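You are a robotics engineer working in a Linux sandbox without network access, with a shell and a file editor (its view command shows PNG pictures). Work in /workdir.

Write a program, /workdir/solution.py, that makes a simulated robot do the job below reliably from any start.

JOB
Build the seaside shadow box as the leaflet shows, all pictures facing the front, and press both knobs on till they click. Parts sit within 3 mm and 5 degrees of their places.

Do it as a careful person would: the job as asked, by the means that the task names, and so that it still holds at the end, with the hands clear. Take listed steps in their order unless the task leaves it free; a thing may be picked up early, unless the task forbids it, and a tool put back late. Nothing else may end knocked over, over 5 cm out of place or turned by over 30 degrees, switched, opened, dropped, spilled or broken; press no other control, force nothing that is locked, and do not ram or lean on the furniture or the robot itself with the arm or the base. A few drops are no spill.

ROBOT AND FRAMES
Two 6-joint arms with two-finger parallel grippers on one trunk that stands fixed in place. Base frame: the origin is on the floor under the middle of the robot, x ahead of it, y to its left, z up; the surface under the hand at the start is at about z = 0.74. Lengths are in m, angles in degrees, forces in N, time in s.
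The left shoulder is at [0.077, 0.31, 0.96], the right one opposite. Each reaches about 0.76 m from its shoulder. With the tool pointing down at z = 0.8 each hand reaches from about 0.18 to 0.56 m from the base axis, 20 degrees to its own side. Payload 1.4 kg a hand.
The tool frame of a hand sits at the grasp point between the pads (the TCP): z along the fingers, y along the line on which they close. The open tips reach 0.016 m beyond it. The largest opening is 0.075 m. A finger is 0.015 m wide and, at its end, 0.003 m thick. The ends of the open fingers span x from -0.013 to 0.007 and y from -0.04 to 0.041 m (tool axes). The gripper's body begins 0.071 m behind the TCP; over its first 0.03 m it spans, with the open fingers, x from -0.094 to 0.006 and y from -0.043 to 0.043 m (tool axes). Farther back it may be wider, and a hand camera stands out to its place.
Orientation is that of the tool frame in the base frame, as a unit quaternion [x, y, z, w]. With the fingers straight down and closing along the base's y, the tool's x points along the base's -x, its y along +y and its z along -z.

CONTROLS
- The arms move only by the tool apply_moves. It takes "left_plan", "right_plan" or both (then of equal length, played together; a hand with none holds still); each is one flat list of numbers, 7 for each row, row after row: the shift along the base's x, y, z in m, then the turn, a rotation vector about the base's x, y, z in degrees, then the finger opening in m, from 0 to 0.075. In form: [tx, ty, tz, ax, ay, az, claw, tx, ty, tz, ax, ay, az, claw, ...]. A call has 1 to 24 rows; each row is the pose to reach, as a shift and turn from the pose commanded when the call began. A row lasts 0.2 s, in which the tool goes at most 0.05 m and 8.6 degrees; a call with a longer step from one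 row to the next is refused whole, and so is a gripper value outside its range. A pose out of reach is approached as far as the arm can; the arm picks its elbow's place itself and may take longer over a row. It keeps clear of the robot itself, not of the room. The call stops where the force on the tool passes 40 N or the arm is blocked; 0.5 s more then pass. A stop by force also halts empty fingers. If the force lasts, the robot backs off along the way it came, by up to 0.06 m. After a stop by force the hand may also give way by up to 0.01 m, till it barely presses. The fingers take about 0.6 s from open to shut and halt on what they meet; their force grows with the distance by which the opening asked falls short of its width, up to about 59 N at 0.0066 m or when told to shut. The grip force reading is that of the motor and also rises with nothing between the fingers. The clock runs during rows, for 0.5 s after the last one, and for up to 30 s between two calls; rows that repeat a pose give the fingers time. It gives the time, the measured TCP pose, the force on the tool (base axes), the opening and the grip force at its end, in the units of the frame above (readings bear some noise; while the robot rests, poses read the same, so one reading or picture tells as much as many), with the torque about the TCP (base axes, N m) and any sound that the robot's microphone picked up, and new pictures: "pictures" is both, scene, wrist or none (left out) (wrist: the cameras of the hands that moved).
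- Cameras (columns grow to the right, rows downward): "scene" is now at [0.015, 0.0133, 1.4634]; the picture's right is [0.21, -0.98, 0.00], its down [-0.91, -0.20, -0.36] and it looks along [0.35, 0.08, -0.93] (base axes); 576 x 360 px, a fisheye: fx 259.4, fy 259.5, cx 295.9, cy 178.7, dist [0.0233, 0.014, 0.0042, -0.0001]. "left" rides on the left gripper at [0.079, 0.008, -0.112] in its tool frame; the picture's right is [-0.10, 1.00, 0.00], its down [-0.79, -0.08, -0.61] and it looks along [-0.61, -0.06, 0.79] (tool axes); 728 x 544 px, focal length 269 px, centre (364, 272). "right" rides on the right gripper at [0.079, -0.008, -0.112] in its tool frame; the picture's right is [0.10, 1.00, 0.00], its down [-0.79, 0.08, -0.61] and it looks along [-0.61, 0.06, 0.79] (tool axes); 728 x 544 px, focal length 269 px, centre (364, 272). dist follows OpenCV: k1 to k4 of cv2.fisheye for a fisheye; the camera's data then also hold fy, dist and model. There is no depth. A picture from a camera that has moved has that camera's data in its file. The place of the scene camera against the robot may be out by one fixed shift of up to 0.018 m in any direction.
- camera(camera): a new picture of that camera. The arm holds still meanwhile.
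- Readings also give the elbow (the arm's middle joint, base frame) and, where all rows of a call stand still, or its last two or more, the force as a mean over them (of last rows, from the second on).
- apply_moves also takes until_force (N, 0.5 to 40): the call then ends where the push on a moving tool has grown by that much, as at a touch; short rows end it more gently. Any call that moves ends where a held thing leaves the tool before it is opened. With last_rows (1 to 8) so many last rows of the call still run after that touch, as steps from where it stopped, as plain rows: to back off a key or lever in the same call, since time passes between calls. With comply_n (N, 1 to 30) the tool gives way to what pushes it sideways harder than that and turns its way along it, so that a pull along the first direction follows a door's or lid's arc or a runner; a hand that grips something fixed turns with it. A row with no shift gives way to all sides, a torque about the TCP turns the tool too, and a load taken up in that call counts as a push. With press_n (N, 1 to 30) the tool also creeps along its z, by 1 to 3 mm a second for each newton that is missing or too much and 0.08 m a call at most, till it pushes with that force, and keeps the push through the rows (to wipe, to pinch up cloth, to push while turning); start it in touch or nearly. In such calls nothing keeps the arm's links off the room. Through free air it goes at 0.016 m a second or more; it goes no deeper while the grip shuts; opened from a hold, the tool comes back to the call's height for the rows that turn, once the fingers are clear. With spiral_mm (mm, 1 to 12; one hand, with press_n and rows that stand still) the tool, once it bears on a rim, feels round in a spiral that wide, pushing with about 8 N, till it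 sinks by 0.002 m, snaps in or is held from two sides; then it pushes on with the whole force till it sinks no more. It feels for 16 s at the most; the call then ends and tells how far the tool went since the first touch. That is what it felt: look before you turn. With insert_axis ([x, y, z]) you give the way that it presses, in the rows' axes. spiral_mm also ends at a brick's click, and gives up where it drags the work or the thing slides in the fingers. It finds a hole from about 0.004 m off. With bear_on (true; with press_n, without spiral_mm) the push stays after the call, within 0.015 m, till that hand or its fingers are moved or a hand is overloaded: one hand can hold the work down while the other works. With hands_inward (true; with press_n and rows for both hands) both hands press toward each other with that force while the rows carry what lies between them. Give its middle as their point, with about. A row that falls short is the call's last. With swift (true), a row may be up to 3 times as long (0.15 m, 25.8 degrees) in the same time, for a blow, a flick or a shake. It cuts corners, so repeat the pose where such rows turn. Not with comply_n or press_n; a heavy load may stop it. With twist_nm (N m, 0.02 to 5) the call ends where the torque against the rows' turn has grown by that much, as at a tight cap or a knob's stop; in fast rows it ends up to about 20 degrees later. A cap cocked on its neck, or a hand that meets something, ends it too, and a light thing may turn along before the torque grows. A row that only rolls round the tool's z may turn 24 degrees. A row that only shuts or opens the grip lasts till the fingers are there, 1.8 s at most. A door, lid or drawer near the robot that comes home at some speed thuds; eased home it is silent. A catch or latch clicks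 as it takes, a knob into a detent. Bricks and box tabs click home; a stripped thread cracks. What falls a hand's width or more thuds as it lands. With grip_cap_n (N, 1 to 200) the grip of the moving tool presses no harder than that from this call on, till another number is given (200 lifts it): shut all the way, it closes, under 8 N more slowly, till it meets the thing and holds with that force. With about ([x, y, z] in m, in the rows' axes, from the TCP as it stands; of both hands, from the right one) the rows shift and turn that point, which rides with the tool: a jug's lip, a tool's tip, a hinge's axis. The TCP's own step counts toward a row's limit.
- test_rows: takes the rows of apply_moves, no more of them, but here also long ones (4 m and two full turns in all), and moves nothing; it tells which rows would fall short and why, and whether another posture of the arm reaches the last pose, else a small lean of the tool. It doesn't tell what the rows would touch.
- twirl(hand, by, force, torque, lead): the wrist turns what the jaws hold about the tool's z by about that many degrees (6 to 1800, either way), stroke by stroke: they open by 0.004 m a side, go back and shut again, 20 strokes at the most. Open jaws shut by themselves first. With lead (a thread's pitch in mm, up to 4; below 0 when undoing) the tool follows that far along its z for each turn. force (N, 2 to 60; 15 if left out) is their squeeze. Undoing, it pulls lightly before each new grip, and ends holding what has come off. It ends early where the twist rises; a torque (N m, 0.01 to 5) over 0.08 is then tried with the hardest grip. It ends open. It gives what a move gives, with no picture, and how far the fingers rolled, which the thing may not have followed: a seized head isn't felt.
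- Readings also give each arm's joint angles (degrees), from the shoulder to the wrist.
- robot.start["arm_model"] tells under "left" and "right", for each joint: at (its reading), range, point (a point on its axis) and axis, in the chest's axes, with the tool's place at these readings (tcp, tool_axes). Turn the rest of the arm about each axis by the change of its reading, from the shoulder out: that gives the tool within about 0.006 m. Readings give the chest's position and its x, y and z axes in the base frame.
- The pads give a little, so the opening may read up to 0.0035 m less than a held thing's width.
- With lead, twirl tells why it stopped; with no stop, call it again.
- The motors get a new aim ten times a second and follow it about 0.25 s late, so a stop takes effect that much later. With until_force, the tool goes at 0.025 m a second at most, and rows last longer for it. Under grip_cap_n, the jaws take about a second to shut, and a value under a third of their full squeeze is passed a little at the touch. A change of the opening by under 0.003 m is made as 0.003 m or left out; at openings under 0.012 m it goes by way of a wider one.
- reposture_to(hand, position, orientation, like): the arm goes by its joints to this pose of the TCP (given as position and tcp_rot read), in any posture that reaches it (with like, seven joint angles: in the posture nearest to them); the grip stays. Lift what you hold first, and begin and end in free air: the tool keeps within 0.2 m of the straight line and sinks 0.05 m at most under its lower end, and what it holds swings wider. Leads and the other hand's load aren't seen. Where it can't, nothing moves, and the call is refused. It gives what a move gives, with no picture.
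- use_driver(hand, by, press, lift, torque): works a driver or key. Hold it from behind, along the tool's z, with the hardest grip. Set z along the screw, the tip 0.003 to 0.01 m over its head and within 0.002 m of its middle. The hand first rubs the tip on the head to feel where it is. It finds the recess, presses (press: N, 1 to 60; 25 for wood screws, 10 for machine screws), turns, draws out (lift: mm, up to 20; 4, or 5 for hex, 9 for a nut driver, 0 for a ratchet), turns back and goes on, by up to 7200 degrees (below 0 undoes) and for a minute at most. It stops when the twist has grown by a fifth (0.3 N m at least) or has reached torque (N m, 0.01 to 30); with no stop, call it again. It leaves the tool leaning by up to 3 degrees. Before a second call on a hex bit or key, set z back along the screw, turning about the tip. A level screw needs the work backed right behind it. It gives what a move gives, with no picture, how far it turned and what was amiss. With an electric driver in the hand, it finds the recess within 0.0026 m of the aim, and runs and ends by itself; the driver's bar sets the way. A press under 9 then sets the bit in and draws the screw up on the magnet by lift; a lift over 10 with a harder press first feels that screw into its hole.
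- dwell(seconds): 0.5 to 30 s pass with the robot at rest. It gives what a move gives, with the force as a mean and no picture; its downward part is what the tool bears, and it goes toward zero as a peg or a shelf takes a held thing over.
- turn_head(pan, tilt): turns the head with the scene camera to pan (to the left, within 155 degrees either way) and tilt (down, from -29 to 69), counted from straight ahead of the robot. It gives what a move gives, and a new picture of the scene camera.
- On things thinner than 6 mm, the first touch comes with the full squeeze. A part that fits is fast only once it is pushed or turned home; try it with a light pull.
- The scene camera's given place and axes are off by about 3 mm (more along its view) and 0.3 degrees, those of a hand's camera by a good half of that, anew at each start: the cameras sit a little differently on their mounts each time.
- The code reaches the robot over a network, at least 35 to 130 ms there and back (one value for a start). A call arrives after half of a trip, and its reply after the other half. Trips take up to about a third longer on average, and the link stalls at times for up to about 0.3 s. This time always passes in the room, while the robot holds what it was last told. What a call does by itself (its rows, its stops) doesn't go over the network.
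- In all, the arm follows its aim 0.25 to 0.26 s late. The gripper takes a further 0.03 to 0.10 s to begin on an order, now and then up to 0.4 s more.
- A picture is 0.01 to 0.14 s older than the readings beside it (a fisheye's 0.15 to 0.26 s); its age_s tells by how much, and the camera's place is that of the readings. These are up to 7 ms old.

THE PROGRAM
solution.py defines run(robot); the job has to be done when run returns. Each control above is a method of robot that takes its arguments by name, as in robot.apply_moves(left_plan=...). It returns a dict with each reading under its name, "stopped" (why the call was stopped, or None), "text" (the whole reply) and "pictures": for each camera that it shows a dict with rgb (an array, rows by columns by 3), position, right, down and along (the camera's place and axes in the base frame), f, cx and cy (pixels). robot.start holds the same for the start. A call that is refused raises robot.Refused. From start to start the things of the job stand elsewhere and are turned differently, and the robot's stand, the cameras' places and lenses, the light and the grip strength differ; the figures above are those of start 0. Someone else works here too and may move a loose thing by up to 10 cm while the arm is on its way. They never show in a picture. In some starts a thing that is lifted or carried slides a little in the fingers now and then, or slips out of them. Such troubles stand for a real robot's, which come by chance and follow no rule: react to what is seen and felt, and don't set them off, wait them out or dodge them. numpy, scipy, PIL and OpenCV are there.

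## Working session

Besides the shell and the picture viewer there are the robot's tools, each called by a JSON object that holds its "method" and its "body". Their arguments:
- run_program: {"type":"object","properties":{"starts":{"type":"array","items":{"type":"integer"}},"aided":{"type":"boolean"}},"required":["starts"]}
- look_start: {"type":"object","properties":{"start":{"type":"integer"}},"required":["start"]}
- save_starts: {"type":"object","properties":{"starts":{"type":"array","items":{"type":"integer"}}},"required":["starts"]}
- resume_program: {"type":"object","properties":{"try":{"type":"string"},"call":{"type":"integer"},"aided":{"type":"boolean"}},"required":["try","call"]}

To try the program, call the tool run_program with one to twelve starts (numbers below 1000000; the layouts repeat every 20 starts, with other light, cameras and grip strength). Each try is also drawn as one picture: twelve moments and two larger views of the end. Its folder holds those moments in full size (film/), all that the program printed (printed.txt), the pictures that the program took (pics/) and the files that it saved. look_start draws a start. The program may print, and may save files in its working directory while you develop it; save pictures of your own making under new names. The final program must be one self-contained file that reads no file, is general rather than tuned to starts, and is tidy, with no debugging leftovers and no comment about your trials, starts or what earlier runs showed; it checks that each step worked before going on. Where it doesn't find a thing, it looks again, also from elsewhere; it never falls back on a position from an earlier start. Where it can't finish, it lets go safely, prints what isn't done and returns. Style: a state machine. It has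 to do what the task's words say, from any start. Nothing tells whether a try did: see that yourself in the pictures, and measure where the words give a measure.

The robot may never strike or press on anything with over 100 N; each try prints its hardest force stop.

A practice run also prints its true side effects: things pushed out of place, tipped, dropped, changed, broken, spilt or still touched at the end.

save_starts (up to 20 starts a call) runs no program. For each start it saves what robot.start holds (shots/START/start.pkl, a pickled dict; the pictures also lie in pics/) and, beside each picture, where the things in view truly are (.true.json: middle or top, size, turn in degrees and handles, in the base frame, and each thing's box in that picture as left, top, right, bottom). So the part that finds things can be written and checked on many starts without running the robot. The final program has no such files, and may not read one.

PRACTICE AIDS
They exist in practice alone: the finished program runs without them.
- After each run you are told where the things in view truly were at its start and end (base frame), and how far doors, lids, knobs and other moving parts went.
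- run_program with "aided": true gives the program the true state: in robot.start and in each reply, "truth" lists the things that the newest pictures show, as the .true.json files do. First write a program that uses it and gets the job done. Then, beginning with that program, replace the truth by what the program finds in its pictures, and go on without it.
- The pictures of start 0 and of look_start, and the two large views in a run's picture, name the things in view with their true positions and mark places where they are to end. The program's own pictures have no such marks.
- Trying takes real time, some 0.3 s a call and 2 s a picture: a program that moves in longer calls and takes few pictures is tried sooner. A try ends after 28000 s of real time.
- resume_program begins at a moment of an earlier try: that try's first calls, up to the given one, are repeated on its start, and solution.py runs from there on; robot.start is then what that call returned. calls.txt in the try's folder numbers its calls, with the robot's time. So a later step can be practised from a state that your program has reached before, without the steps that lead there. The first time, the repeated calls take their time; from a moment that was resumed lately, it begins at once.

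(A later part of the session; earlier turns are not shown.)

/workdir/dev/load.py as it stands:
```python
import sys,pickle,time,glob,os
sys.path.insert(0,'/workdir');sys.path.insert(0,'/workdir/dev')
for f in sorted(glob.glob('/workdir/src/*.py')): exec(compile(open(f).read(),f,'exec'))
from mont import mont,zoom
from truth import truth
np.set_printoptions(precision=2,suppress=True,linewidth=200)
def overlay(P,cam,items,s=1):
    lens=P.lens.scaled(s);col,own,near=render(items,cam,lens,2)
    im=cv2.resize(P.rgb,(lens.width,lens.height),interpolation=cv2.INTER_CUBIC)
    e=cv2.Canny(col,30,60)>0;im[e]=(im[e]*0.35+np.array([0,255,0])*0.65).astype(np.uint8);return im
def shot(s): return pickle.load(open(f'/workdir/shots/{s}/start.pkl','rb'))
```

```bash
cd /workdir; grep -n "" runs/035_start51/log.txt | awk -F: '{print}' | sed -n '/big wheel/,$p' | head -120 | cut -c1-220
```

```text
393: 285  847 STATE pick big wheel x0 lean0 yaw-0
394: 289  861   reach left (0.454 0.231 0.866) (-1.8 1.0 -0.5)(-0.1 0.0 -0.2) q (1 26 98 52 87 100) off (0.8 -0.0 0.1 4.4 2.5 -3.6) w28.2
395: 290  863   look#88L cutout board  500:0.99:0.96 d3.3 (0.1 -0.7 -1.4)(-0.3 -0.1 0.2) err(2 -4 -1) y0.4 t0/0 
396: 290  863   settle 0 (-1.8 1.0 -2.0)(0.3 0.1 0.0) -> (-1.8 1.0 -2.0)(0.3 0.1 0.0)
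397: 291  865   glide (0.9 -0.2 -0.6)(-0.1 -0.1 0.3) w28.2 F(0.3 -0.1 0.7) T(0.05 0.05 0.02)
398: 292  867   look#89L cutout board  500:0.94:0.93 d1.4 (1.8 -0.9 -0.8)(-0.1 -0.1 -0.2) err(2 -4 -1) y0.4 t0/0 
399: 293  868   settle 1 (-0.8 0.5 -3.4)(0.1 0.0 0.0) -> (-0.5 -0.1 0.7)(-0.4 -0.3 -0.1)
400: 294  870   jaws 3.1 (-0.2 -1.0 -0.0)(0.2 0.1 -0.0) F(-0.2 -0.1 0.5) T(0.05 0.01 0.02)
401: 295  873   glide (-0.3 0.2 0.0)(-0.2 -0.0 0.0) w3.1 F(-0.2 -0.6 0.1) T(0.02 -0.02 -0.02)
402: 295  873 STATE carry big wheel 
403: 297  885   reach left (0.401 -0.065 0.898) (-0.0 0.1 2.6)(-0.2 -0.2 0.2) q (42 55 43 78 87 84) off (0.7 -0.0 0.1 4.3 2.5 -3.6) w3.1
404: 298  887   look#90L box  500:0.86:0.91 d3.0 (1.4 3.2 1.3)(0.3 -0.6 -0.0) err(3 -5 0) y-0.2 t0/0 
405: 299  893   reach right (0.452 -0.212 0.881) (1.6 -0.3 0.3)(-0.2 0.0 0.1) q (7 43 70 70 69 -16) off (-0.2 -0.3 0.6 3.0 -0.4 -1.1) w33.8
406: 300  895   look#91R box  500:0.94:0.88 d1.8 (0.3 -0.6 -0.1)(-0.1 -0.1 0.2) err(3 -5 0) y-0.2 t0/0 BAD:wave 78:0.30
407: 300  895     spot big wheel 331:0.86 d5.3 (-0.9 -0.0 -0.0)(-0.0 0.0 -0.0) err(4 -5 -0) y0.6 t1/1 => (-1.3 -3.4 65.3)(-0.6 0.5 -0.2)
408: 300  895 STATE insert big wheel in hand (-0.1 -0.0 -0.8)(0.0 -0.4 0.0) eyes 2
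409: 301  897   settle 1 (-1.3 -3.4 0.3)(-0.6 0.5 0.2) -> (1.4 1.2 -3.3)(0.2 0.0 0.3)
410: 302  901   glide (0.5 0.2 1.5)(0.0 -0.1 -0.1) w3.1 F(1.1 -1.2 0.8) T(0.01 0.04 0.01)
411: 302  901   settle 0 (0.7 0.3 0.5)(0.0 -0.1 -0.1) -> (0.7 0.3 0.5)(0.0 -0.1 -0.1)
412: 303  903   look#92R box  500:0.92:0.91 d0.3 (-0.0 -0.0 -0.0)(-0.0 0.0 -0.0) err(3 -6 0) y-0.2 t0/0 BAD:wave 30:0.25
413: 303  903     spot big wheel 222:0.80 d1.1 (0.1 0.7 -0.0)(0.3 -0.2 -0.0) err(3 -5 -1) y-0.1 t0/0 => (0.8 0.8 13.0)(0.2 -0.2 0.0)
414: 304  906   look#93L box  500:0.83:0.84 d1.6 (0.2 -0.2 -0.1)(-0.1 -0.2 0.1) err(3 -6 0) y-0.2 t0/0 
415: 304  906     spot big wheel 148:0.98 d0.6 (-0.2 -0.2 -0.0)(-0.2 0.2 0.0) err(4 -5 -1) y-0.2 t0/0 => (0.4 0.6 12.9)(0.0 0.0 -0.0)
416: 310  914   settle 6 (0.4 0.6 -0.3)(0.0 0.0 0.0) -> (1.4 -0.4 -1.3)(0.1 0.5 -0.6)
417: 311  916    down (0.4 1.4 7.5)(0.2 0.1 -0.1) F(-0.1 0.1 1.0) T(0.01 0.00 0.04)
418: 312  923    push (2, 0.6) (0.3 -0.6 -0.2)(-0.5 0.2 -0.2) F(3.3 -3.1 2.3) T(0.01 0.00 0.01)
419: 313  924    relax (0.5 -0.7 0.8)(-0.4 0.1 -0.3) F(-3.5 2.3 -0.8) T(-0.01 -0.04 0.02)
420: 313  924   lowered (0, 0) h0.8
421: 314  926   look#94R box  500:0.92:0.89 d1.3 (-0.1 0.0 0.0)(-0.0 0.0 -0.0) err(3 -5 0) y-0.2 t0/0 BAD:wave 38:0.23
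422: 314  926     spot big wheel 189:0.76 d1.2 (-1.0 0.1 -0.4)(-0.2 0.6 0.0) err(3 -5 -1) y-0.4 t1/0 => (-0.4 -0.2 0.5)(-0.5 0.7 -0.2)
423: 315  930   look#95L box  500:0.76:0.82 d1.8 (0.4 0.1 0.3)(0.1 0.0 -0.2) err(3 -5 0) y-0.2 t0/0 
424: 315  930     spot big wheel 153:0.97 d0.8 (0.2 0.3 0.0)(0.3 -0.3 0.0) err(3 -5 -1) y-0.2 t1/0 => (-0.4 0.0 0.3)(-0.2 0.5 -0.0)
425: 315  930 STATE release big wheel 
426: 315  930   settle 0 (0.0 0.0 0.0)(-0.2 0.5 0.0) -> (0.0 0.0 0.0)(-0.2 0.5 0.0)
427: 316  932    relax (-0.1 -0.4 0.7)(-0.4 0.4 -0.0) F(-1.9 1.3 -0.9) T(0.00 -0.02 0.04)
428: 317  934   look#96L box  500:0.76:0.83 d0.6 (0.2 -0.1 0.2)(-0.1 -0.0 0.0) err(3 -5 0) y-0.2 t0/0 
429: 317  934     spot big wheel 160:0.98 d0.5 (0.1 0.0 0.0)(0.0 -0.1 0.0) err(3 -5 -1) y-0.2 t0/0 => (-0.1 -0.1 0.6)(-0.3 0.3 -0.0)
430: 317  934   settle 0 (0.0 0.0 0.0)(-0.3 0.3 0.0) -> (0.0 0.0 0.0)(-0.3 0.3 0.0)
431: 318  935   jaws 28.2 (-0.0 -0.3 -0.1)(0.0 -0.1 0.0) F(1.4 -1.2 -0.3) T(0.00 -0.02 0.00)
432: 319  938   glide (0.2 -0.7 -2.7)(0.1 -0.0 0.1) w28.2 F(-4.3 4.2 -0.8) T(0.00 -0.02 0.01)
433: 319  938 STATE inspect big wheel 
434: 320  940   look#97R box  500:0.95:0.90 d1.4 (-0.1 0.2 0.0)(-0.0 0.0 -0.0) err(3 -5 0) y-0.2 t0/0 BAD:wave 41:0.20
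435: 320  941     lean big wheel (0.0 -0.0 0.0)(-4.9 0.0 -0.0) err(4 -6 -1) y-0.2 t5/5
436: 320  941     spot big wheel 270:0.59 d2.0 (0.1 -0.0 -0.2)(-4.9 0.0 -0.0) err(4 -6 -1) y-0.2 t5/5 => (0.0 -0.0 0.0)(-4.9 0.0 -0.0)
437: 321  943   look#98L box  500:0.83:0.89 d1.6 (0.1 0.7 0.1)(-0.1 -0.0 -0.1) err(3 -5 0) y-0.2 t0/0 
438: 321  943     spot big wheel 382:0.94 d0.6 (-0.0 -0.1 -0.0)(-0.1 0.0 0.1) err(4 -6 -1) y-0.1 t5/5 => (0.0 -0.1 0.0)(-5.0 0.0 0.1)
439: 321  943 STATE straighten left side panel 
440: 321  943 STATE straighten left side panel 
441: 321  943 STATE straighten left side panel 
442: 321  943 STATE straighten left side panel 
443: 321  943 STATE straighten left side panel 
444: 321  943 STATE review left side panel 
445: 323  949   reach right (0.186 -0.480 0.990) (0.3 1.1 -1.4)(-0.1 0.0 0.1) q (-58 -5 106 76 90 -2) off (-0.2 -0.3 0.5 3.1 -0.3 -1.1) w33.8
446: 324  953   reach left (0.389 -0.016 0.868) (0.8 0.1 0.8)(0.1 -0.2 0.3) q (36 36 82 56 81 106) off (0.8 0.0 0.0 4.5 2.8 -3.6) w28.2
447: 325  954   look#99L box  500:0.85:0.90 d2.1 (-0.2 -1.2 -0.1)(-0.1 -0.1 0.2) err(3 -5 0) y-0.1 t0/0 
448: 325  955     lean surf (-0.1 0.1 -0.0)(0.4 0.0 0.2) err(3 -5 -1) y0.1 t0/0
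449: 325  955     lean beach huts (0.1 0.0 -0.0)(0.3 0.0 0.0) err(3 -5 -1) y-0.1 t0/0
450: 325  955     lean boat (-0.0 -0.0 -0.0)(0.0 -0.0 -0.1) err(3 -5 -0) y-0.2 t0/0
451: 325  956     lean wave (-0.0 0.0 -0.0)(0.4 -0.0 0.0) err(3 -5 -0) y-0.1 t0/0
452: 325  956     lean pier (0.0 -0.0 0.0)(0.1 0.0 0.0) err(4 -5 -1) y0.9 t0/0
453: 325  957     lean lighthouse (0.0 0.0 -0.0)(0.2 0.0 -0.0) err(4 -5 -1) y-0.2 t0/0
454: 325  957     lean big wheel (-0.1 -0.1 0.0)(-4.8 -0.0 -0.0) err(4 -6 -1) y-0.1 t5/5
455: 325  957 STATE arrange left side panel 
456: 325  959 STATE pick left side panel x0 lean-15 yaw180
457: 328  971   reach left (0.533 0.186 0.869) (0.4 0.7 3.3)(-0.1 -0.6 -0.1) q (12 45 66 60 73 -68) off (0.7 0.0 -0.0 4.5 2.8 -3.7) w28.2
458: 329  973   look#100L cutout board  500:0.96:0.91 d3.6 (-2.7 1.5 -0.4)(-0.1 0.4 -0.0) err(2 -4 -1) y0.4 t0/0 
459: 329  973   settle 0 (-1.1 2.4 2.2)(-0.2 -0.2 -0.1) -> (-1.1 2.4 2.2)(-0.2 -0.2 -0.1)
460: 330  975   glide (-1.1 -0.4 -1.9)(-0.2 -0.2 0.3) w28.2 F(0.3 0.1 1.2) T(0.03 0.05 0.00)
461: 331  977   look#101L cutout board  500:0.91:0.85 d1.5 (-0.2 -0.1 -0.4)(-0.0 0.0 0.0) err(2 -4 -1) y0.4 t0/0 
462: 334  979   settle 3 (-1.2 -0.5 -4.4)(-0.3 -0.2 0.3) -> (0.0 0.2 0.1)(0.4 -0.2 -0.0)
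463: 335  981   jaws 3.1 (-0.5 0.8 -0.6)(-0.2 -0.1 0.1) F(0.3 -0.2 0.1) T(-0.06 -0.02 0.02)
464: 336  985   glide (-0.3 -0.4 0.7)(-0.1 0.1 -0.0) w3.1 F(0.3 0.1 -1.1) T(0.02 -0.02 0.02)
465: 336  985 STATE carry left side panel 
466: 337  992   reach left (0.444 0.018 0.967) (1.4 -1.1 0.8)(0.1 -0.2 0.1) q (36 40 52 69 83 -12) off (0.8 -0.1 0.0 4.5 2.6 -3.6) w3.1
467: 338  994   look#102L box  500:0.87:0.97 d2.8 (0.9 1.4 1.1)(0.0 -0.2 -0.1) err(3 -5 0) y-0.1 t0/0 
468: 340 1004   reach right (0.344 -0.101 0.914) (0.6 1.1 2.2)(0.8 -0.4 -0.0) q (26 3 120 35 80 66) off (-0.2 -0.3 0.5 3.1 -0.3 -1.1) w33.8
469: 341 1006   look#103R box  500:0.94:0.95 d3.0 (-3.3 -2.7 0.9)(-0.5 0.5 0.1) err(3 -5 0) y-0.1 t0/0 
470: 341 1007     spot left side panel 500:0.94 d8.9 (0.3 0.1 -0.3)(0.1 0.1 0.1) err(3 -5 -1) y-0.1 t0/0 => (-2.5 1.3 129.1)(0.2 0.2 0.1)
471: 341 1007 STATE insert left side panel in hand (0.1 -0.0 0.9)(-0.1 -0.0 -0.1) eyes 2
472: 342 1009   settle 1 (2.5 -1.3 -3.1)(-0.2 -0.2 -0.1) -> (-0.5 -0.4 -1.9)(0.2 0.1 -0.1)
473: 343 1011   glide (-0.3 0.4 0.3)(0.2 -0.1 0.1) w3.1 F(3.9 -2.2 0.0) T(0.00 0.02 -0.02)
474: 343 1011   settle 0 (-0.1 0.8 -0.7)(0.2 -0.1 0.1) -> (-0.1 0.8 -0.7)(0.2 -0.1 0.1)
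475: 344 1013   look#104R box  500:0.93:0.96 d0.3 (-0.1 0.1 0.1)(0.0 0.0 -0.0) err(3 -5 0) y-0.1 t0/0 
476: 344 1013     spot left side panel 500:0.95 d1.3 (-0.2 0.3 0.3)(0.1 0.0 0.0) err(3 -5 -0) y0.8 t0/0 => (-0.2 -0.4 96.9)(-0.2 0.1 -0.1)
477: 345 1016   look#105L box  500:0.88:0.97 d1.0 (0.5 0.1 0.2)(-0.0 -0.1 -0.0) err(3 -5 0) y-0.1 t0/0 
478: 345 1016     spot left side panel 458:0.88 d0.7 (-0.0 0.0 -0.0)(-0.0 0.0 0.1) err(3 -5 -0) y0.9 t0/0 => (-0.3 -0.3 96.8)(-0.2 0.2 0.1)
479: 345 1016   settle 0 (0.3 0.4 -1.8)(0.2 -0.2 -0.1) -> (0.3 0.4 -1.8)(0.2 -0.2 -0.1)
480: 346 1018    down (-1.2 0.5 85.3)(-0.2 0.4 -0.0) F(-2.9 1.3 -1.3) T(-0.04 -0.03 0.07)
481: 347 1019    down (0.0 0.4 70.5)(-0.2 0.3 -0.1) F(1.5 -1.6 0.0) T(0.06 0.01 0.00)
482: 348 1021    down (-0.4 0.4 57.9)(-0.3 0.3 0.3) F(0.7 -1.0 0.0) T(0.05 0.05 0.01)
483: 349 1022    down (-0.2 0.6 44.2)(-0.3 0.0 0.0) F(1.0 -1.4 0.3) T(0.03 0.00 0.04)
484: 350 1024    down (0.1 0.6 32.0)(-0.1 -0.3 0.0) F(0.5 -1.7 0.7) T(0.04 0.01 -0.01)
485: 351 1025    down (-1.0 -0.4 17.9)(-0.4 0.8 0.0) F(-2.8 1.8 -1.5) T(0.03 0.02 0.02)
486: 352 1027    down (-0.5 -0.3 14.2)(-0.4 0.5 0.1) F(0.2 -0.9 0.4) T(0.02 0.00 0.01)
487: 353 1029    down (-1.1 0.4 9.5)(-0.5 0.9 0.0) F(-3.4 1.9 0.2) T(-0.06 -0.11 0.06)
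488: 354 1030    down (-0.9 0.3 5.2)(-0.6 0.7 0.2) F(-3.5 2.1 -0.1) T(0.01 -0.02 0.04)
489: 355 1032    down (-0.5 0.1 1.2)(-0.4 0.5 0.0) F(1.5 -0.1 1.1) T(0.03 0.06 0.05)
490: 356 1034    down (-0.5 -0.4 -1.2)(-0.5 0.6 0.3) F(-3.3 2.6 1.0) T(-0.06 -0.02 -0.05)
491: 357 1036    relax (-0.4 -0.5 -0.2)(-0.4 0.5 0.3) F(-2.2 1.8 -1.1) T(-0.03 -0.05 0.01)
492: 357 1036   lowered (0, 0) h-0.2
493: 357 1036 STATE release left side panel 
494: 358 1038   jaws 28.2 (-0.4 -0.2 -0.1)(-0.0 -0.0 0.0) F(-2.4 1.9 -0.6) T(0.00 -0.03 0.01)
495: 359 1039   glide (-0.6 -0.7 -1.1)(-0.0 -0.2 0.1) w28.2 F(0.8 0.0 -1.5) T(-0.05 0.01 0.01)
496: 359 1039 STATE inspect left side panel 
497: 360 1041   look#106R box  500:0.93:0.96 d1.5 (-0.1 0.2 -0.1)(0.0 -0.0 -0.0) err(3 -5 0) y-0.2 t0/0 
498: 360 1041     spot left side panel 500:0.99 d1.8 (0.3 -0.1 -0.2)(0.4 -0.1 -0.0) err(3 -5 -0) y-0.3 t0/0 => (0.3 -0.1 -0.2)(0.4 -0.1 -0.0)
499: 361 1044   look#107L box  500:0.93:0.96 d2.5 (0.2 -0.7 0.6)(-0.1 -0.2 -0.0) err(3 -5 0) y-0.2 t0/0 
500: 361 1044     spot left side panel 359:0.93 d1.0 (-0.0 0.3 0.2)(0.2 0.0 0.1) err(3 -5 -0) y-0.1 t1/0 => (0.3 0.2 -0.0)(0.5 -0.0 0.1)
501: 361 1044 STATE pick right side panel x0 lean-15 yaw-0
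502: 363 1052   reach left (0.524 0.313 0.868) (-0.5 2.5 -0.7)(0.6 -0.3 0.0) q (-4 42 71 63 102 95) off (0.8 -0.1 0.0 4.6 2.7 -3.6) w28.2
503: 364 1053   look#108L cutout board  500:0.88:0.89 d3.8 (-2.7 -1.0 -0.6)(-0.4 0.3 0.1) err(3 -4 -1) y0.5 t0/0 
504: 365 1055   settle 1 (1.8 2.9 -1.6)(1.1 -0.6 -0.0) -> (1.1 -1.3 1.5)(-0.1 -0.4 0.0)
505: 366 1056   glide (-0.7 0.4 -1.9)(0.0 -0.2 0.0) w28.2 F(1.1 -0.2 0.4) T(-0.05 0.03 0.00)
506: 367 1058   look#109L cutout board  500:0.94:0.84 d1.7 (-0.4 -0.0 -0.5)(0.0 0.0 -0.1) err(3 -4 -1) y0.5 t0/0 
507: 373 1063   settle 6 (-0.5 0.4 -4.2)(0.0 -0.3 -0.1) -> (0.2 -1.5 0.3)(-1.0 -0.5 0.2)
508: 374 1064   jaws 3.1 (-0.3 -1.1 0.1)(0.3 -0.0 -0.1) F(-1.9 -0.1 0.0) T(0.03 0.00 0.01)
509: 375 1068   glide (-0.8 1.5 1.1)(0.3 0.0 -0.1) w3.1 F(-0.2 -0.3 -0.8) T(0.02 -0.04 -0.01)
510: 375 1068 STATE carry right side panel 
511: 375 1068   reach left (0.313 -0.083 0.966) NO WAY
512: 377 1077   reach right (0.186 -0.480 0.990) (-0.6 -1.4 -2.2)(-0.1 0.3 0.2) q (-58 -5 105 76 90 -2) off (-0.2 -0.3 0.6 3.3 -0.1 -1.1) w33.8
```

```bash
cd /workdir; sed -n '/STATE pick big wheel/,/STATE pick left side/p' runs/035_start65/log.txt | cut -c1-170 | head -170; cat dev/lk.py | head -40
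```

```text
 235  767 STATE pick big wheel x0 lean0 yaw-0
 239  781   reach left (0.392 0.242 0.866) (-0.6 0.1 -0.1)(0.1 0.3 0.1) q (4 18 110 51 91 92) off (0.1 0.3 -0.0 0.3 -1.3 0.9) w28.3
 240  782   look#76L cutout board  500:0.99:0.99 d3.3 (-0.8 0.0 -0.8)(-0.2 0.3 0.2) err(-1 2 -1) y0.1 t0/0 
 240  782   settle 0 (-0.4 -0.5 -1.0)(0.4 0.0 0.4) -> (-0.4 -0.5 -1.0)(0.4 0.0 0.4)
 241  784   glide (0.2 -0.5 0.5)(-0.1 0.3 0.2) w28.3 F(-0.6 -0.1 1.2) T(0.01 0.03 -0.05)
 242  785   look#77L cutout board  500:0.95:0.95 d1.5 (0.8 -0.7 -0.8)(-0.1 0.1 -0.1) err(-1 2 -1) y0.1 t0/0 
 243  787   settle 1 (-0.8 0.2 -2.3)(-0.0 0.2 0.1) -> (-0.1 -0.5 -0.3)(-0.3 0.2 0.1)
 244  788   jaws 3.0 (-0.1 -0.6 0.0)(0.2 -0.0 0.0) F(0.0 0.3 1.2) T(0.02 0.00 -0.03)
 245  791   glide (-0.1 -0.7 0.0)(-0.0 0.0 -0.0) w3.0 F(0.7 -0.1 -1.3) T(0.00 0.04 0.01)
 245  791 STATE carry big wheel 
 247  798   reach left (0.358 -0.060 0.914) (1.3 -0.0 0.1)(-0.2 0.4 -0.0) q (46 50 47 82 92 83) off (0.1 0.3 -0.1 0.3 -1.4 0.8) w3.0
 248  800   look#78L box  500:0.83:0.92 d2.8 (2.9 0.4 0.8)(0.1 -0.5 -0.2) err(-2 2 0) y0.0 t0/0 
 249  806   reach right (0.408 -0.207 0.893) (-0.0 -1.0 -0.7)(-0.1 0.2 0.1) q (7 38 76 73 68 -16) off (-0.2 -0.2 0.0 -0.9 1.2 -1.1) w33.8
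 250  808   look#79R box  500:0.90:0.86 d1.8 (0.6 -0.7 -0.3)(-0.1 -0.1 -0.0) err(-2 2 0) y0.0 t0/0 BAD:wave 145:0.14
 250  808     spot big wheel 388:0.93 d5.7 (0.7 0.2 -0.1)(0.3 -0.2 0.0) err(-3 2 -0) y-0.7 t1/1 => (-0.7 -0.3 83.5)(-0.1 0.8 0.2)
 250  808 STATE insert big wheel in hand (0.7 0.0 0.4)(0.3 0.4 -0.0) eyes 2
 250  808   settle 0 (-0.6 -0.3 -2.9)(-0.1 0.8 -0.2) -> (-0.6 -0.3 -2.9)(-0.1 0.8 -0.2)
 251  813   glide (0.2 -0.1 -0.7)(0.0 0.3 0.0) w3.0 F(-0.2 -0.8 1.5) T(0.01 0.00 -0.01)
 251  813   settle 0 (-0.2 0.0 -1.7)(0.0 0.3 0.0) -> (-0.2 0.0 -1.7)(0.0 0.3 0.0)
 252  815   look#80R box  500:0.90:0.92 d0.3 (-0.1 -0.0 -0.0)(-0.0 -0.0 -0.0) err(-2 2 0) y0.0 t0/0 BAD:wave 39:0.20
 252  815     spot big wheel 219:0.76 d1.1 (0.9 -0.2 -0.3)(-0.0 -0.0 -0.1) err(-3 1 -0) y-0.1 t0/1 => (0.9 -0.2 15.1)(0.1 0.2 -0.2)
 253  818   look#81L box  500:0.84:0.88 d1.6 (0.0 0.3 0.1)(0.1 -0.3 0.2) err(-2 2 0) y0.0 t0/0 
 253  818     spot big wheel 179:0.98 d0.7 (-0.1 -0.3 0.0)(-0.3 0.2 0.0) err(-3 1 -1) y-0.2 t1/1 => (0.8 -0.6 14.8)(-0.3 0.6 -0.3)
 256  822   settle 3 (0.8 -0.6 -2.2)(-0.3 0.6 0.3) -> (0.4 -0.1 -1.9)(-0.5 0.3 -0.4)
 257  823    down (0.6 -0.2 5.0)(-0.8 0.2 -0.3) F(-3.0 3.8 0.0) T(-0.01 -0.01 0.02)
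 258  829    push (2, 0.6) (1.0 -0.7 -0.3)(-0.2 -0.1 0.2) F(-1.2 1.2 2.0) T(-0.03 -0.01 0.01)
 259  831    relax (1.3 -0.1 0.2)(-0.1 -0.2 0.2) F(0.1 0.1 1.1) T(0.03 0.02 0.04)
 259  831   lowered (0, 0) h0.2
 260  834   look#82R box  500:0.92:0.91 d1.3 (-0.1 0.0 -0.0)(-0.0 -0.0 -0.1) err(-2 2 0) y-0.0 t0/0 BAD:wave 36:0.15
 260  834     spot big wheel 190:0.72 d1.1 (-1.1 0.2 -0.3)(0.0 1.0 -0.0) err(-3 1 -1) y-0.8 t1/0 => (0.1 0.1 -0.0)(-0.1 0.8 0.2)
 261  837   look#83L box  500:0.80:0.86 d1.7 (0.8 0.1 0.1)(-0.0 0.0 0.0) err(-2 2 0) y0.0 t0/0 
 261  837     spot big wheel 167:0.96 d0.8 (-0.0 -0.1 0.0)(-0.1 -0.1 -0.0) err(-3 1 -1) y-0.8 t1/0 => (-0.3 -0.0 -0.2)(-0.1 0.7 0.2)
 261  837 STATE release big wheel 
 261  837   settle 0 (0.0 0.0 0.0)(-0.1 0.7 -0.2) -> (0.0 0.0 0.0)(-0.1 0.7 -0.2)
 262  839    relax (-0.4 -0.5 0.1)(-0.3 0.6 0.2) F(-1.9 1.6 -0.8) T(-0.02 0.00 0.04)
 263  841   look#84L box  500:0.78:0.84 d0.6 (-0.0 -0.3 0.1)(-0.1 -0.0 -0.0) err(-2 2 0) y-0.0 t0/0 
 263  841     spot big wheel 172:0.98 d0.6 (0.1 -0.0 -0.0)(-0.0 -0.1 -0.0) err(-3 2 -1) y-0.8 t1/0 => (-0.3 -0.3 -0.1)(-0.2 0.5 0.2)
 263  841   settle 0 (0.0 0.0 0.0)(-0.2 0.5 -0.2) -> (0.0 0.0 0.0)(-0.2 0.5 -0.2)
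 264  842   jaws 28.0 (-0.0 -1.4 0.5)(0.5 0.1 0.1) F(1.6 -1.9 -0.3) T(0.06 0.00 0.00)
 265  846   glide (0.1 -0.4 2.1)(-0.2 -0.3 -0.0) w28.0 F(-2.4 3.0 -0.9) T(0.01 -0.02 -0.03)
 265  846 STATE inspect big wheel 
 266  847   look#85R box  500:0.92:0.90 d1.3 (0.1 0.1 0.1)(-0.0 0.0 0.1) err(-2 2 0) y0.1 t0/0 BAD:wave 39:0.17
 266  847     spot big wheel 258:0.59 d1.8 (-0.0 0.1 -0.5)(-2.1 0.4 0.1) err(-3 2 -1) y0.2 t2/3 => (-0.0 0.1 -0.5)(-2.0 0.4 0.1)
 267  849   look#86L box  500:0.83:0.90 d1.8 (-0.2 0.3 -0.2)(0.1 -0.2 -0.2) err(-2 2 0) y0.1 t0/0 
 267  849     spot big wheel 271:0.96 d1.0 (0.0 -0.1 0.7)(-0.8 0.2 -0.1) err(-3 1 -1) y0.0 t3/3 => (-0.0 0.1 0.0)(-2.8 0.6 -0.0)
 267  849 STATE straighten left side panel 
 267  850 STATE pick big wheel x0 lean0 yaw-0
 268  852   reach left (0.360 -0.063 0.872) (-0.6 2.8 -1.9)(0.8 -0.1 -0.2) q (46 55 47 79 91 83) off (0.1 0.3 -0.1 0.3 -1.1 0.9) w28.0
 269  854   look#87L box  500:0.82:0.87 d1.5 (1.0 -0.7 0.2)(-0.1 -0.1 -0.1) err(-2 2 0) y0.1 t0/0 
 270  854   settle 1 (-1.7 3.6 -1.8)(0.8 -0.0 -0.3) -> (-0.4 -1.7 0.8)(-0.6 -0.1 -0.0)
 271  856   glide (-0.4 -1.3 1.9)(-0.1 0.0 -0.1) w28.0 F(0.6 -0.5 0.9) T(-0.04 0.00 -0.02)
 272  858   look#88L box  500:0.81:0.85 d1.8 (0.9 -0.2 0.2)(-0.1 -0.0 -0.0) err(-3 2 0) y0.0 t0/0 
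 273  859   settle 1 (-1.3 -1.5 0.1)(-0.0 -0.0 -0.1) -> (-0.7 0.4 -0.6)(0.5 -0.5 -0.1)
 274  861   jaws 2.9 (0.1 -0.1 -0.0)(-0.0 0.0 -0.1) F(0.1 -0.2 0.0) T(0.02 -0.06 -0.03)
 274  861 STATE insert big wheel in hand (0.6 0.0 0.7)(-0.1 -0.5 -0.0) eyes 1
 275  862    relax (-0.6 1.0 0.0)(-2.4 0.0 0.3) F(2.3 -2.4 1.0) T(-0.01 -0.03 0.00)
 275  862   lowered (0, 0) h0.0
 276  865   look#89L box  500:0.85:0.80 d2.8 (-1.2 0.7 0.4)(0.2 0.0 0.1) err(-2 2 0) y0.1 t0/0 
 276  865     spot big wheel 179:0.98 d1.7 (0.4 -0.5 0.0)(-0.4 -0.3 0.1) err(-2 2 -0) y-0.7 t3/3 => (0.6 -0.2 0.1)(-3.0 -0.3 0.3)
 276  865 STATE release big wheel 
 277  867    down (0.8 0.2 0.2)(0.4 0.0 -0.1) F(2.8 -3.0 0.1) T(0.03 0.03 0.03)
 277  867   settle 1 (0.0 0.0 0.0)(-3.0 -0.3 -0.3) -> (0.2 0.4 -0.1)(0.4 0.0 0.1)
 278  868    relax (0.8 -0.2 0.0)(0.3 -0.1 -0.2) F(-0.9 1.4 -0.8) T(-0.03 -0.03 0.05)
 279  871   look#90L box  500:0.83:0.87 d1.3 (-0.1 0.1 -0.1)(0.0 -0.1 -0.0) err(-2 2 0) y0.0 t0/0 
 279  871     spot big wheel 191:0.99 d0.6 (0.1 0.1 0.0)(0.1 -0.1 0.0) err(-2 1 -0) y-0.1 t0/1 => (0.9 -0.2 0.1)(0.3 -0.1 -0.2)
 279  871   settle 0 (0.0 0.0 0.0)(0.3 -0.1 0.2) -> (0.0 0.0 0.0)(0.3 -0.1 0.2)
 280  872   jaws 27.8 (-0.0 -0.1 -0.6)(0.0 0.0 0.0) F(-2.2 2.2 -0.9) T(-0.03 -0.02 -0.01)
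 281  874   glide (-0.5 -0.0 2.0)(-0.1 0.0 -0.1) w27.8 F(1.7 0.6 -1.2) T(-0.01 -0.02 0.02)
 281  874 STATE inspect big wheel 
 282  876   look#91L box  500:0.85:0.90 d2.5 (-0.8 -0.1 0.4)(-0.0 0.1 0.1) err(-2 2 0) y0.0 t0/0 
 282  876     spot big wheel 230:0.92 d2.5 (0.2 -0.0 -0.8)(1.2 -0.4 0.1) err(-2 2 -1) y0.1 t1/1 => (0.2 -0.0 -0.7)(1.2 -0.4 0.1)
 282  876 STATE straighten left side panel 
 282  876 STATE pick big wheel x0 lean0 yaw-0
 283  878   reach left (0.356 -0.058 0.872) (0.6 -0.5 2.1)(-0.6 -0.1 -0.0) q (45 48 60 70 91 83) off (0.1 0.3 -0.0 0.3 -1.1 0.9) w27.8
 284  880   look#92L box  500:0.80:0.88 d0.6 (-0.0 0.3 -0.1)(0.1 -0.0 -0.0) err(-2 2 0) y0.0 t0/0 
 284  880   settle 0 (0.6 -0.6 2.1)(-0.8 -0.1 0.1) -> (0.6 -0.6 2.1)(-0.8 -0.1 0.1)
 285  881   glide (0.7 0.5 -1.8)(0.3 -0.1 0.1) w27.8 F(0.3 -0.4 1.2) T(-0.02 -0.01 0.04)
 286  883   look#93L box  500:0.84:0.88 d1.5 (0.4 -0.0 -0.3)(-0.0 -0.1 -0.0) err(-2 2 0) y0.0 t0/0 
 289  885   settle 3 (0.3 0.5 -4.1)(0.3 0.0 0.0) -> (0.1 0.6 -1.3)(0.3 0.0 0.0)
 290  887   jaws 2.9 (0.3 1.0 1.6)(-0.1 0.1 -0.0) F(-0.8 0.4 0.7) T(0.06 -0.02 0.04)
 290  887 STATE insert big wheel in hand (-0.4 -0.0 -0.3)(-0.0 -0.1 -0.0) eyes 1
 291  888    relax (0.2 0.3 0.5)(1.5 0.0 0.1) F(-0.4 0.2 -0.1) T(0.02 0.01 0.04)
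 291  888   lowered (0, 0) h0.5
 292  890   look#94L box  500:0.84:0.88 d2.7 (0.3 0.0 0.1)(-0.0 -0.0 -0.0) err(-3 2 0) y0.0 t0/0 
 292  890     spot big wheel 171:0.98 d1.7 (0.8 -0.0 0.0)(-0.0 -0.6 0.1) err(-3 1 0) y0.1 t2/1 => (0.8 0.2 0.5)(1.6 -0.5 0.1)
 292  890 STATE release big wheel 
 293  892    down (1.5 -0.7 0.2)(0.2 -0.1 0.1) F(-1.5 2.8 -0.4) T(-0.07 -0.02 -0.01)
 293  892   settle 1 (0.0 0.0 0.0)(1.6 -0.5 -0.1) -> (0.6 -0.9 0.2)(0.2 -0.1 -0.1)
 294  893    relax (1.0 0.4 0.6)(0.4 -0.1 0.1) F(1.0 -1.2 1.2) T(0.00 -0.03 0.00)
 295  895   look#95L box  500:0.78:0.86 d1.0 (0.6 0.1 0.1)(0.0 0.0 -0.1) err(-3 2 0) y0.0 t0/0 
 295  896     spot big wheel 164:0.95 d0.6 (0.0 -0.0 0.0)(-0.0 -0.0 0.1) err(-3 1 0) y-0.7 t0/0 => (0.4 0.3 0.5)(0.3 -0.2 0.3)
 295  896   settle 0 (0.0 0.0 0.0)(0.3 -0.2 -0.3) -> (0.0 0.0 0.0)(0.3 -0.2 -0.3)
 296  898   jaws 27.8 (0.3 -0.0 -0.0)(-0.0 0.0 0.0) F(1.5 -1.4 0.3) T(-0.04 -0.02 -0.01)
 297  899   glide (-0.3 -0.9 0.8)(-0.1 -0.1 -0.1) w27.8 F(0.1 0.2 -1.6) T(0.00 -0.02 -0.04)
 297  899 STATE inspect big wheel 
 298  901   look#96L box  500:0.85:0.88 d2.5 (0.0 -0.1 0.3)(0.0 -0.0 0.1) err(-3 2 0) y0.0 t0/0 
 298  901     spot big wheel 198:0.72 d2.5 (-0.0 -0.0 0.0)(2.1 0.0 0.8) err(-3 2 -0) y0.9 t2/2 => (0.0 -0.0 0.3)(2.1 0.0 0.8)
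 298  901 STATE straighten left side panel 
 298  901 STATE pick big wheel x0 lean0 yaw-0
 299  903   reach left (0.355 -0.057 0.872) (0.2 -1.0 1.8)(-0.8 0.0 0.1) q (46 47 63 68 91 83) off (0.1 0.3 -0.0 0.3 -1.1 0.9) w27.8
 300  905   look#97L box  500:0.83:0.91 d0.8 (-1.5 0.3 0.0)(0.0 0.1 0.2) err(-2 2 0) y0.0 t0/0 
 300  905   settle 0 (1.6 -1.4 1.8)(-0.9 -0.0 0.4) -> (1.6 -1.4 1.8)(-0.9 -0.0 0.4)
 301  907   glide (0.7 -0.5 -0.4)(0.1 -0.1 0.3) w27.8 F(-0.3 -0.1 1.1) T(0.04 0.02 -0.04)
 302  909   look#98L box  500:0.83:0.89 d1.5 (0.1 -0.3 -0.4)(-0.1 -0.1 -0.0) err(-2 2 0) y0.0 t0/0 
 303  910   settle 1 (0.7 -0.4 -2.8)(-0.0 0.1 0.3) -> (0.1 -0.3 0.5)(-0.2 0.1 0.2)
 304  912   jaws 2.9 (0.4 -0.8 -0.2)(0.1 -0.1 -0.3) F(-1.9 1.9 0.2) T(-0.05 0.03 0.02)
 304  912 STATE insert big wheel in hand (-0.5 0.0 -0.3)(0.0 0.2 0.0) eyes 1
 305  913    relax (0.0 0.5 0.6)(2.2 -0.0 0.2) F(-3.4 4.3 -0.8) T(0.00 -0.02 0.02)
 305  913   lowered (0, 0) h0.6
 306  916   look#99L box  500:0.80:0.87 d2.7 (0.6 -0.1 0.0)(0.0 0.0 0.0) err(-3 1 0) y0.1 t0/0 
 306  916     spot big wheel 174:0.97 d1.7 (0.2 -0.1 0.0)(-0.1 -0.2 0.0) err(-3 2 -1) y-0.8 t2/2 => (0.1 0.4 0.8)(2.1 -0.2 0.2)
 306  916 STATE release big wheel 
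 307  918    down (0.6 -0.2 1.2)(-0.1 -0.6 -0.2) F(-3.0 2.7 -0.4) T(0.02 -0.03 0.04)
 307  918   settle 1 (0.0 0.0 0.0)(2.1 -0.2 -0.2) -> (0.4 -0.5 -0.4)(-0.1 -0.6 0.2)
 308  919    relax (0.5 -0.4 2.0)(-0.2 -0.5 -0.1) F(-1.5 3.0 -1.9) T(0.00 0.01 -0.02)
 309  921   look#100L box  500:0.85:0.87 d1.1 (0.3 -0.3 0.2)(-0.1 0.0 -0.1) err(-3 1 0) y0.0 t0/0 
 309  922     spot big wheel 178:0.96 d0.6 (-0.0 0.1 0.0)(0.1 0.0 -0.0) err(-3 2 -0) y-0.0 t0/0 => (0.1 -0.0 1.9)(-0.1 -0.5 -0.0)
 309  922   settle 0 (0.0 0.0 0.0)(-0.1 -0.5 0.0) -> (0.0 0.0 0.0)(-0.1 -0.5 0.0)
 310  923   jaws 27.8 (-0.3 -1.0 -0.1)(0.3 0.1 -0.0) F(0.3 -0.6 0.1) T(-0.01 -0.01 -0.02)
 311  925   glide (-0.4 0.3 -0.8)(0.2 -0.1 -0.0) w27.8 F(-0.1 0.7 -2.0) T(-0.02 -0.02 0.01)
 311  925 STATE inspect big wheel 
 312  927   look#101L box  500:0.82:0.87 d2.5 (-0.4 0.3 0.3)(0.1 -0.1 0.0) err(-2 1 0) y0.0 t0/0 
 312  927     spot big wheel 188:0.98 d2.4 (0.0 0.0 -0.0)(2.0 -0.1 0.5) err(-3 2 -0) y0.6 t2/2 => (0.0 0.0 0.3)(2.0 -0.1 0.5)
 312  927 STATE straighten left side panel 
 312  927 STATE pick big wheel x0 lean0 yaw-0
 313  929   reach left (0.355 -0.057 0.872) (0.3 -0.9 -0.0)(-0.1 -0.2 0.1) q (45 46 64 68 90 83) off (0.1 0.3 0.0 0.3 -1.1 0.9) w27.8
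 314  931   look#102L box  500:0.82:0.90 d0.9 (-0.3 0.4 0.1)(0.0 -0.0 0.0) err(-2 1 0) y0.0 t0/0 
 314  931   settle 0 (0.7 -1.3 0.1)(-0.2 -0.1 0.1) -> (0.7 -1.3 0.1)(-0.2 -0.1 0.1)
 315  932   glide (0.2 -0.2 0.8)(-0.1 0.1 -0.3) w27.8 F(-0.2 0.5 0.7) T(0.01 0.04 -0.02)
 316  934   look#103L box  500:0.83:0.88 d1.6 (-0.2 -0.3 -0.2)(-0.1 0.1 0.1) err(-3 1 0) y0.0 t0/0 
 316  934   settle 0 (0.3 -0.0 -1.4)(-0.0 -0.0 -0.2) -> (0.3 -0.0 -1.4)(-0.0 -0.0 -0.2)
 317  936   jaws 2.9 (-0.0 0.0 0.3)(0.1 0.1 -0.0) F(-1.6 1.0 1.0) T(0.02 0.03 0.01)
 317  936 STATE insert big wheel in hand (-0.3 0.0 1.1)(-0.0 -0.2 0.0) eyes 1
 318  938    relax (0.2 0.4 0.6)(2.1 -0.0 0.2) F(-1.3 1.1 -1.2) T(-0.02 0.00 0.02)
 318  938   lowered (0, 0) h0.6
 319  940   look#104L box  500:0.85:0.89 d2.6 (0.4 0.0 0.1)(0.0 -0.1 -0.0) err(-3 1 0) y0.0 t0/0 
 319  940     spot big wheel 173:0.97 d1.7 (0.4 -0.0 0.1)(-0.0 -0.4 0.0) err(-3 2 0) y-0.7 t2/2 => (0.2 0.3 0.7)(2.1 -0.4 0.2)
 319  940 STATE release big wheel 
 320  942    down (0.8 -0.2 1.2)(0.2 -0.7 -0.3) F(-2.9 2.9 0.1) T(-0.03 -0.02 -0.02)
 320  942   settle 1 (0.0 0.0 0.0)(2.1 -0.4 -0.2) -> (0.6 -0.5 -0.5)(0.2 -0.7 0.3)
 321  943    relax (0.8 0.5 0.7)(0.3 -0.8 -0.3) F(2.4 -2.9 1.5) T(0.03 0.03 0.08)
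 322  946   look#105L box  500:0.85:0.87 d1.0 (-0.0 0.3 0.1)(0.1 -0.0 -0.1) err(-3 1 0) y0.0 t0/0 
 322  947     spot big wheel 170:0.96 d0.6 (0.0 -0.1 0.0)(-0.1 -0.1 0.0) err(-3 2 0) y-0.3 t1/0 => (0.7 0.2 0.4)(0.2 -0.8 -0.3)
 322  947   settle 0 (0.0 0.0 0.0)(0.2 -0.8 0.3) -> (0.0 0.0 0.0)(0.2 -0.8 0.3)
 323  949   jaws 27.8 (0.3 0.9 0.2)(-0.3 0.0 0.1) F(-0.7 0.5 -0.5) T(-0.01 -0.01 -0.01)
 324  950   glide (-0.4 0.8 -0.2)(0.1 -0.1 -0.1) w27.8 F(-1.1 0.1 -2.3) T(-0.01 -0.06 0.02)
 324  950 STATE inspect big wheel 
 325  953   look#106L box  500:0.83:0.89 d2.5 (-0.4 -0.4 0.2)(-0.1 -0.0 -0.0) err(-3 1 0) y0.0 t0/0 
 325  954     lean big wheel (0.0 -0.1 0.0)(-4.9 0.0 0.1) err(-3 2 -0) y0.1 t5/5
 325  954     spot big wheel 456:0.99 d2.4 (0.0 -0.1 -0.3)(-4.9 0.0 0.1) err(-3 2 -0) y0.1 t5/5 => (0.0 -0.1 0.0)(-4.9 0.0 0.1)
 325  954 STATE straighten left side panel 
 325  954 STATE review left side panel 
 327  959   reach right (0.186 -0.480 0.990) (-0.5 -0.4 0.8)(0.1 -0.0 -0.0) q (-54 0 102 79 89 2) off (-0.2 -0.2 0.1 -1.0 1.2 -1.2) w33.8
 329  968   reach left (0.332 -0.030 0.917) (-0.7 -0.8 -1.8)(-0.3 0.3 -0.0) q (59 32 77 68 96 -101) off (0.2 0.3 0.0 0.3 -1.1 0.9) w27.8
 330  970   look#107L box  500:0.82:0.92 d2.9 (-1.1 1.8 1.4)(0.3 0.1 -0.2) err(-3 1 0) y0.0 t0/0 
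 330  970     lean surf (-0.1 0.0 -0.0)(0.8 -0.0 -0.0) err(-3 2 -0) y0.0 t1/0
 330  970     lean beach huts (-0.0 0.0 -0.0)(0.1 -0.0 0.1) err(-3 2 -0) y-0.8 t0/0
 330  971     lean boat (-0.0 -0.0 -0.0)(-0.1 -0.0 -0.0) err(-3 2 0) y-0.0 t0/0
 330  971     lean wave (-0.0 -0.0 0.0)(-0.6 -0.0 0.0) err(-3 2 0) y0.1 t1/0
 330  972     lean pier (-0.0 -0.0 0.0)(-0.0 -0.0 0.1) err(-3 1 -0) y-0.9 t0/0
 330  972     lean lighthouse (0.0 -0.0 -0.0)(0.2 0.0 -0.0) err(-2 1 -0) y0.0 t0/0
 330  972     lean big wheel (0.0 -0.0 0.0)(-4.7 0.0 0.0) err(-3 2 -0) y0.1 t5/5
 330  972 STATE arrange left side panel 
 330  975 STATE pick left side panel x0 lean-15 yaw180
"""usage: lk.py RUN LOOK[,LOOK..] [crop x0,y0,x1,y1] : picture beside overlay after refit"""
exec(open('/workdir/dev/load.py').read())
import json
from PIL import Image
_d=open('/workdir/dev/dbg.py').read()
exec(_d[_d.index('def f3'):_d.index('TNAME')]);exec(_d[_d.index('def unsnap'):_d.index('def wrap_method')])
class R0:
    def __init__(s,start): s.start=start
def open_run(run):
    d=glob.glob(f'/workdir/runs/*{run}')[-1];S=pickle.load(open(d+'/snaps.pkl','rb'))
    st=dict(S['start']);st['pictures']={c:dict(json.load(open(f'{d}/pics/000_{c}.json')),rgb=np.zeros((544,728,3),np.uint8)) for c in('left','right')}
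    S['files']=sorted((f for f in glob.glob(d+'/pics/*.png') if '/000_' not in f),key=lambda f:int(os.path.basename(f).split('_')[0]))
    assert len(S['files'])==len(S['looks']),(len(S['files']),len(S['looks']))
    return Job(R0(st)),S
def get_view(job,S,n):
    s=S['looks'][n];unsnap(job,s);side,c=list(s['shot'].items())[0]
    fs=[S['files'][n]]
    c=dict(c,rgb=np.array(Image.open(fs[0]).convert('RGB')))
    N={t.name:t for t in job.belief.things};N[None]=None;main=[(x[0],[N[n] for n in x[1:]]) for x in s['steps']]
    if side=='scene': return View(job.belief,overhead_picture(c)[0],job.head),main
    return View(job.belief,hand_picture(c),job.arms[side].camera,job.screens),main
if __name__=='__main__':
    job,S=open_run(sys.argv[1]);rows=[]
    box=[int(x) for x in sys.argv[3].split(',')] if len(sys.argv)>3 else [200,130,530,420]
    for n in map(int,sys.argv[2].split(',')):
        v,main=get_view(job,S,n);m=[getattr(job,f)(v,*a) for f,a in main];print(n,[vars(x) if isinstance(x,Match) else x for x in m])
        k=min(10,760/(box[2]-box[0]));o=overlay(v.picture,v.camera.pose(),[t.item() for t in job.kit.things()]+v.screens(),k)
        raw=cv2.resize(v.picture.rgb,o.shape[1::-1],interpolation=cv2.INTER_CUBIC);sl=np.s_[int(box[1]*k):int(box[3]*k),int(box[0]*k):int(box[2]*k)]
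        rows.append(np.hstack([raw[sl],o[sl]]))
    Image.fromarray(np.vstack(rows)).save('/workdir/v/a.png')
```

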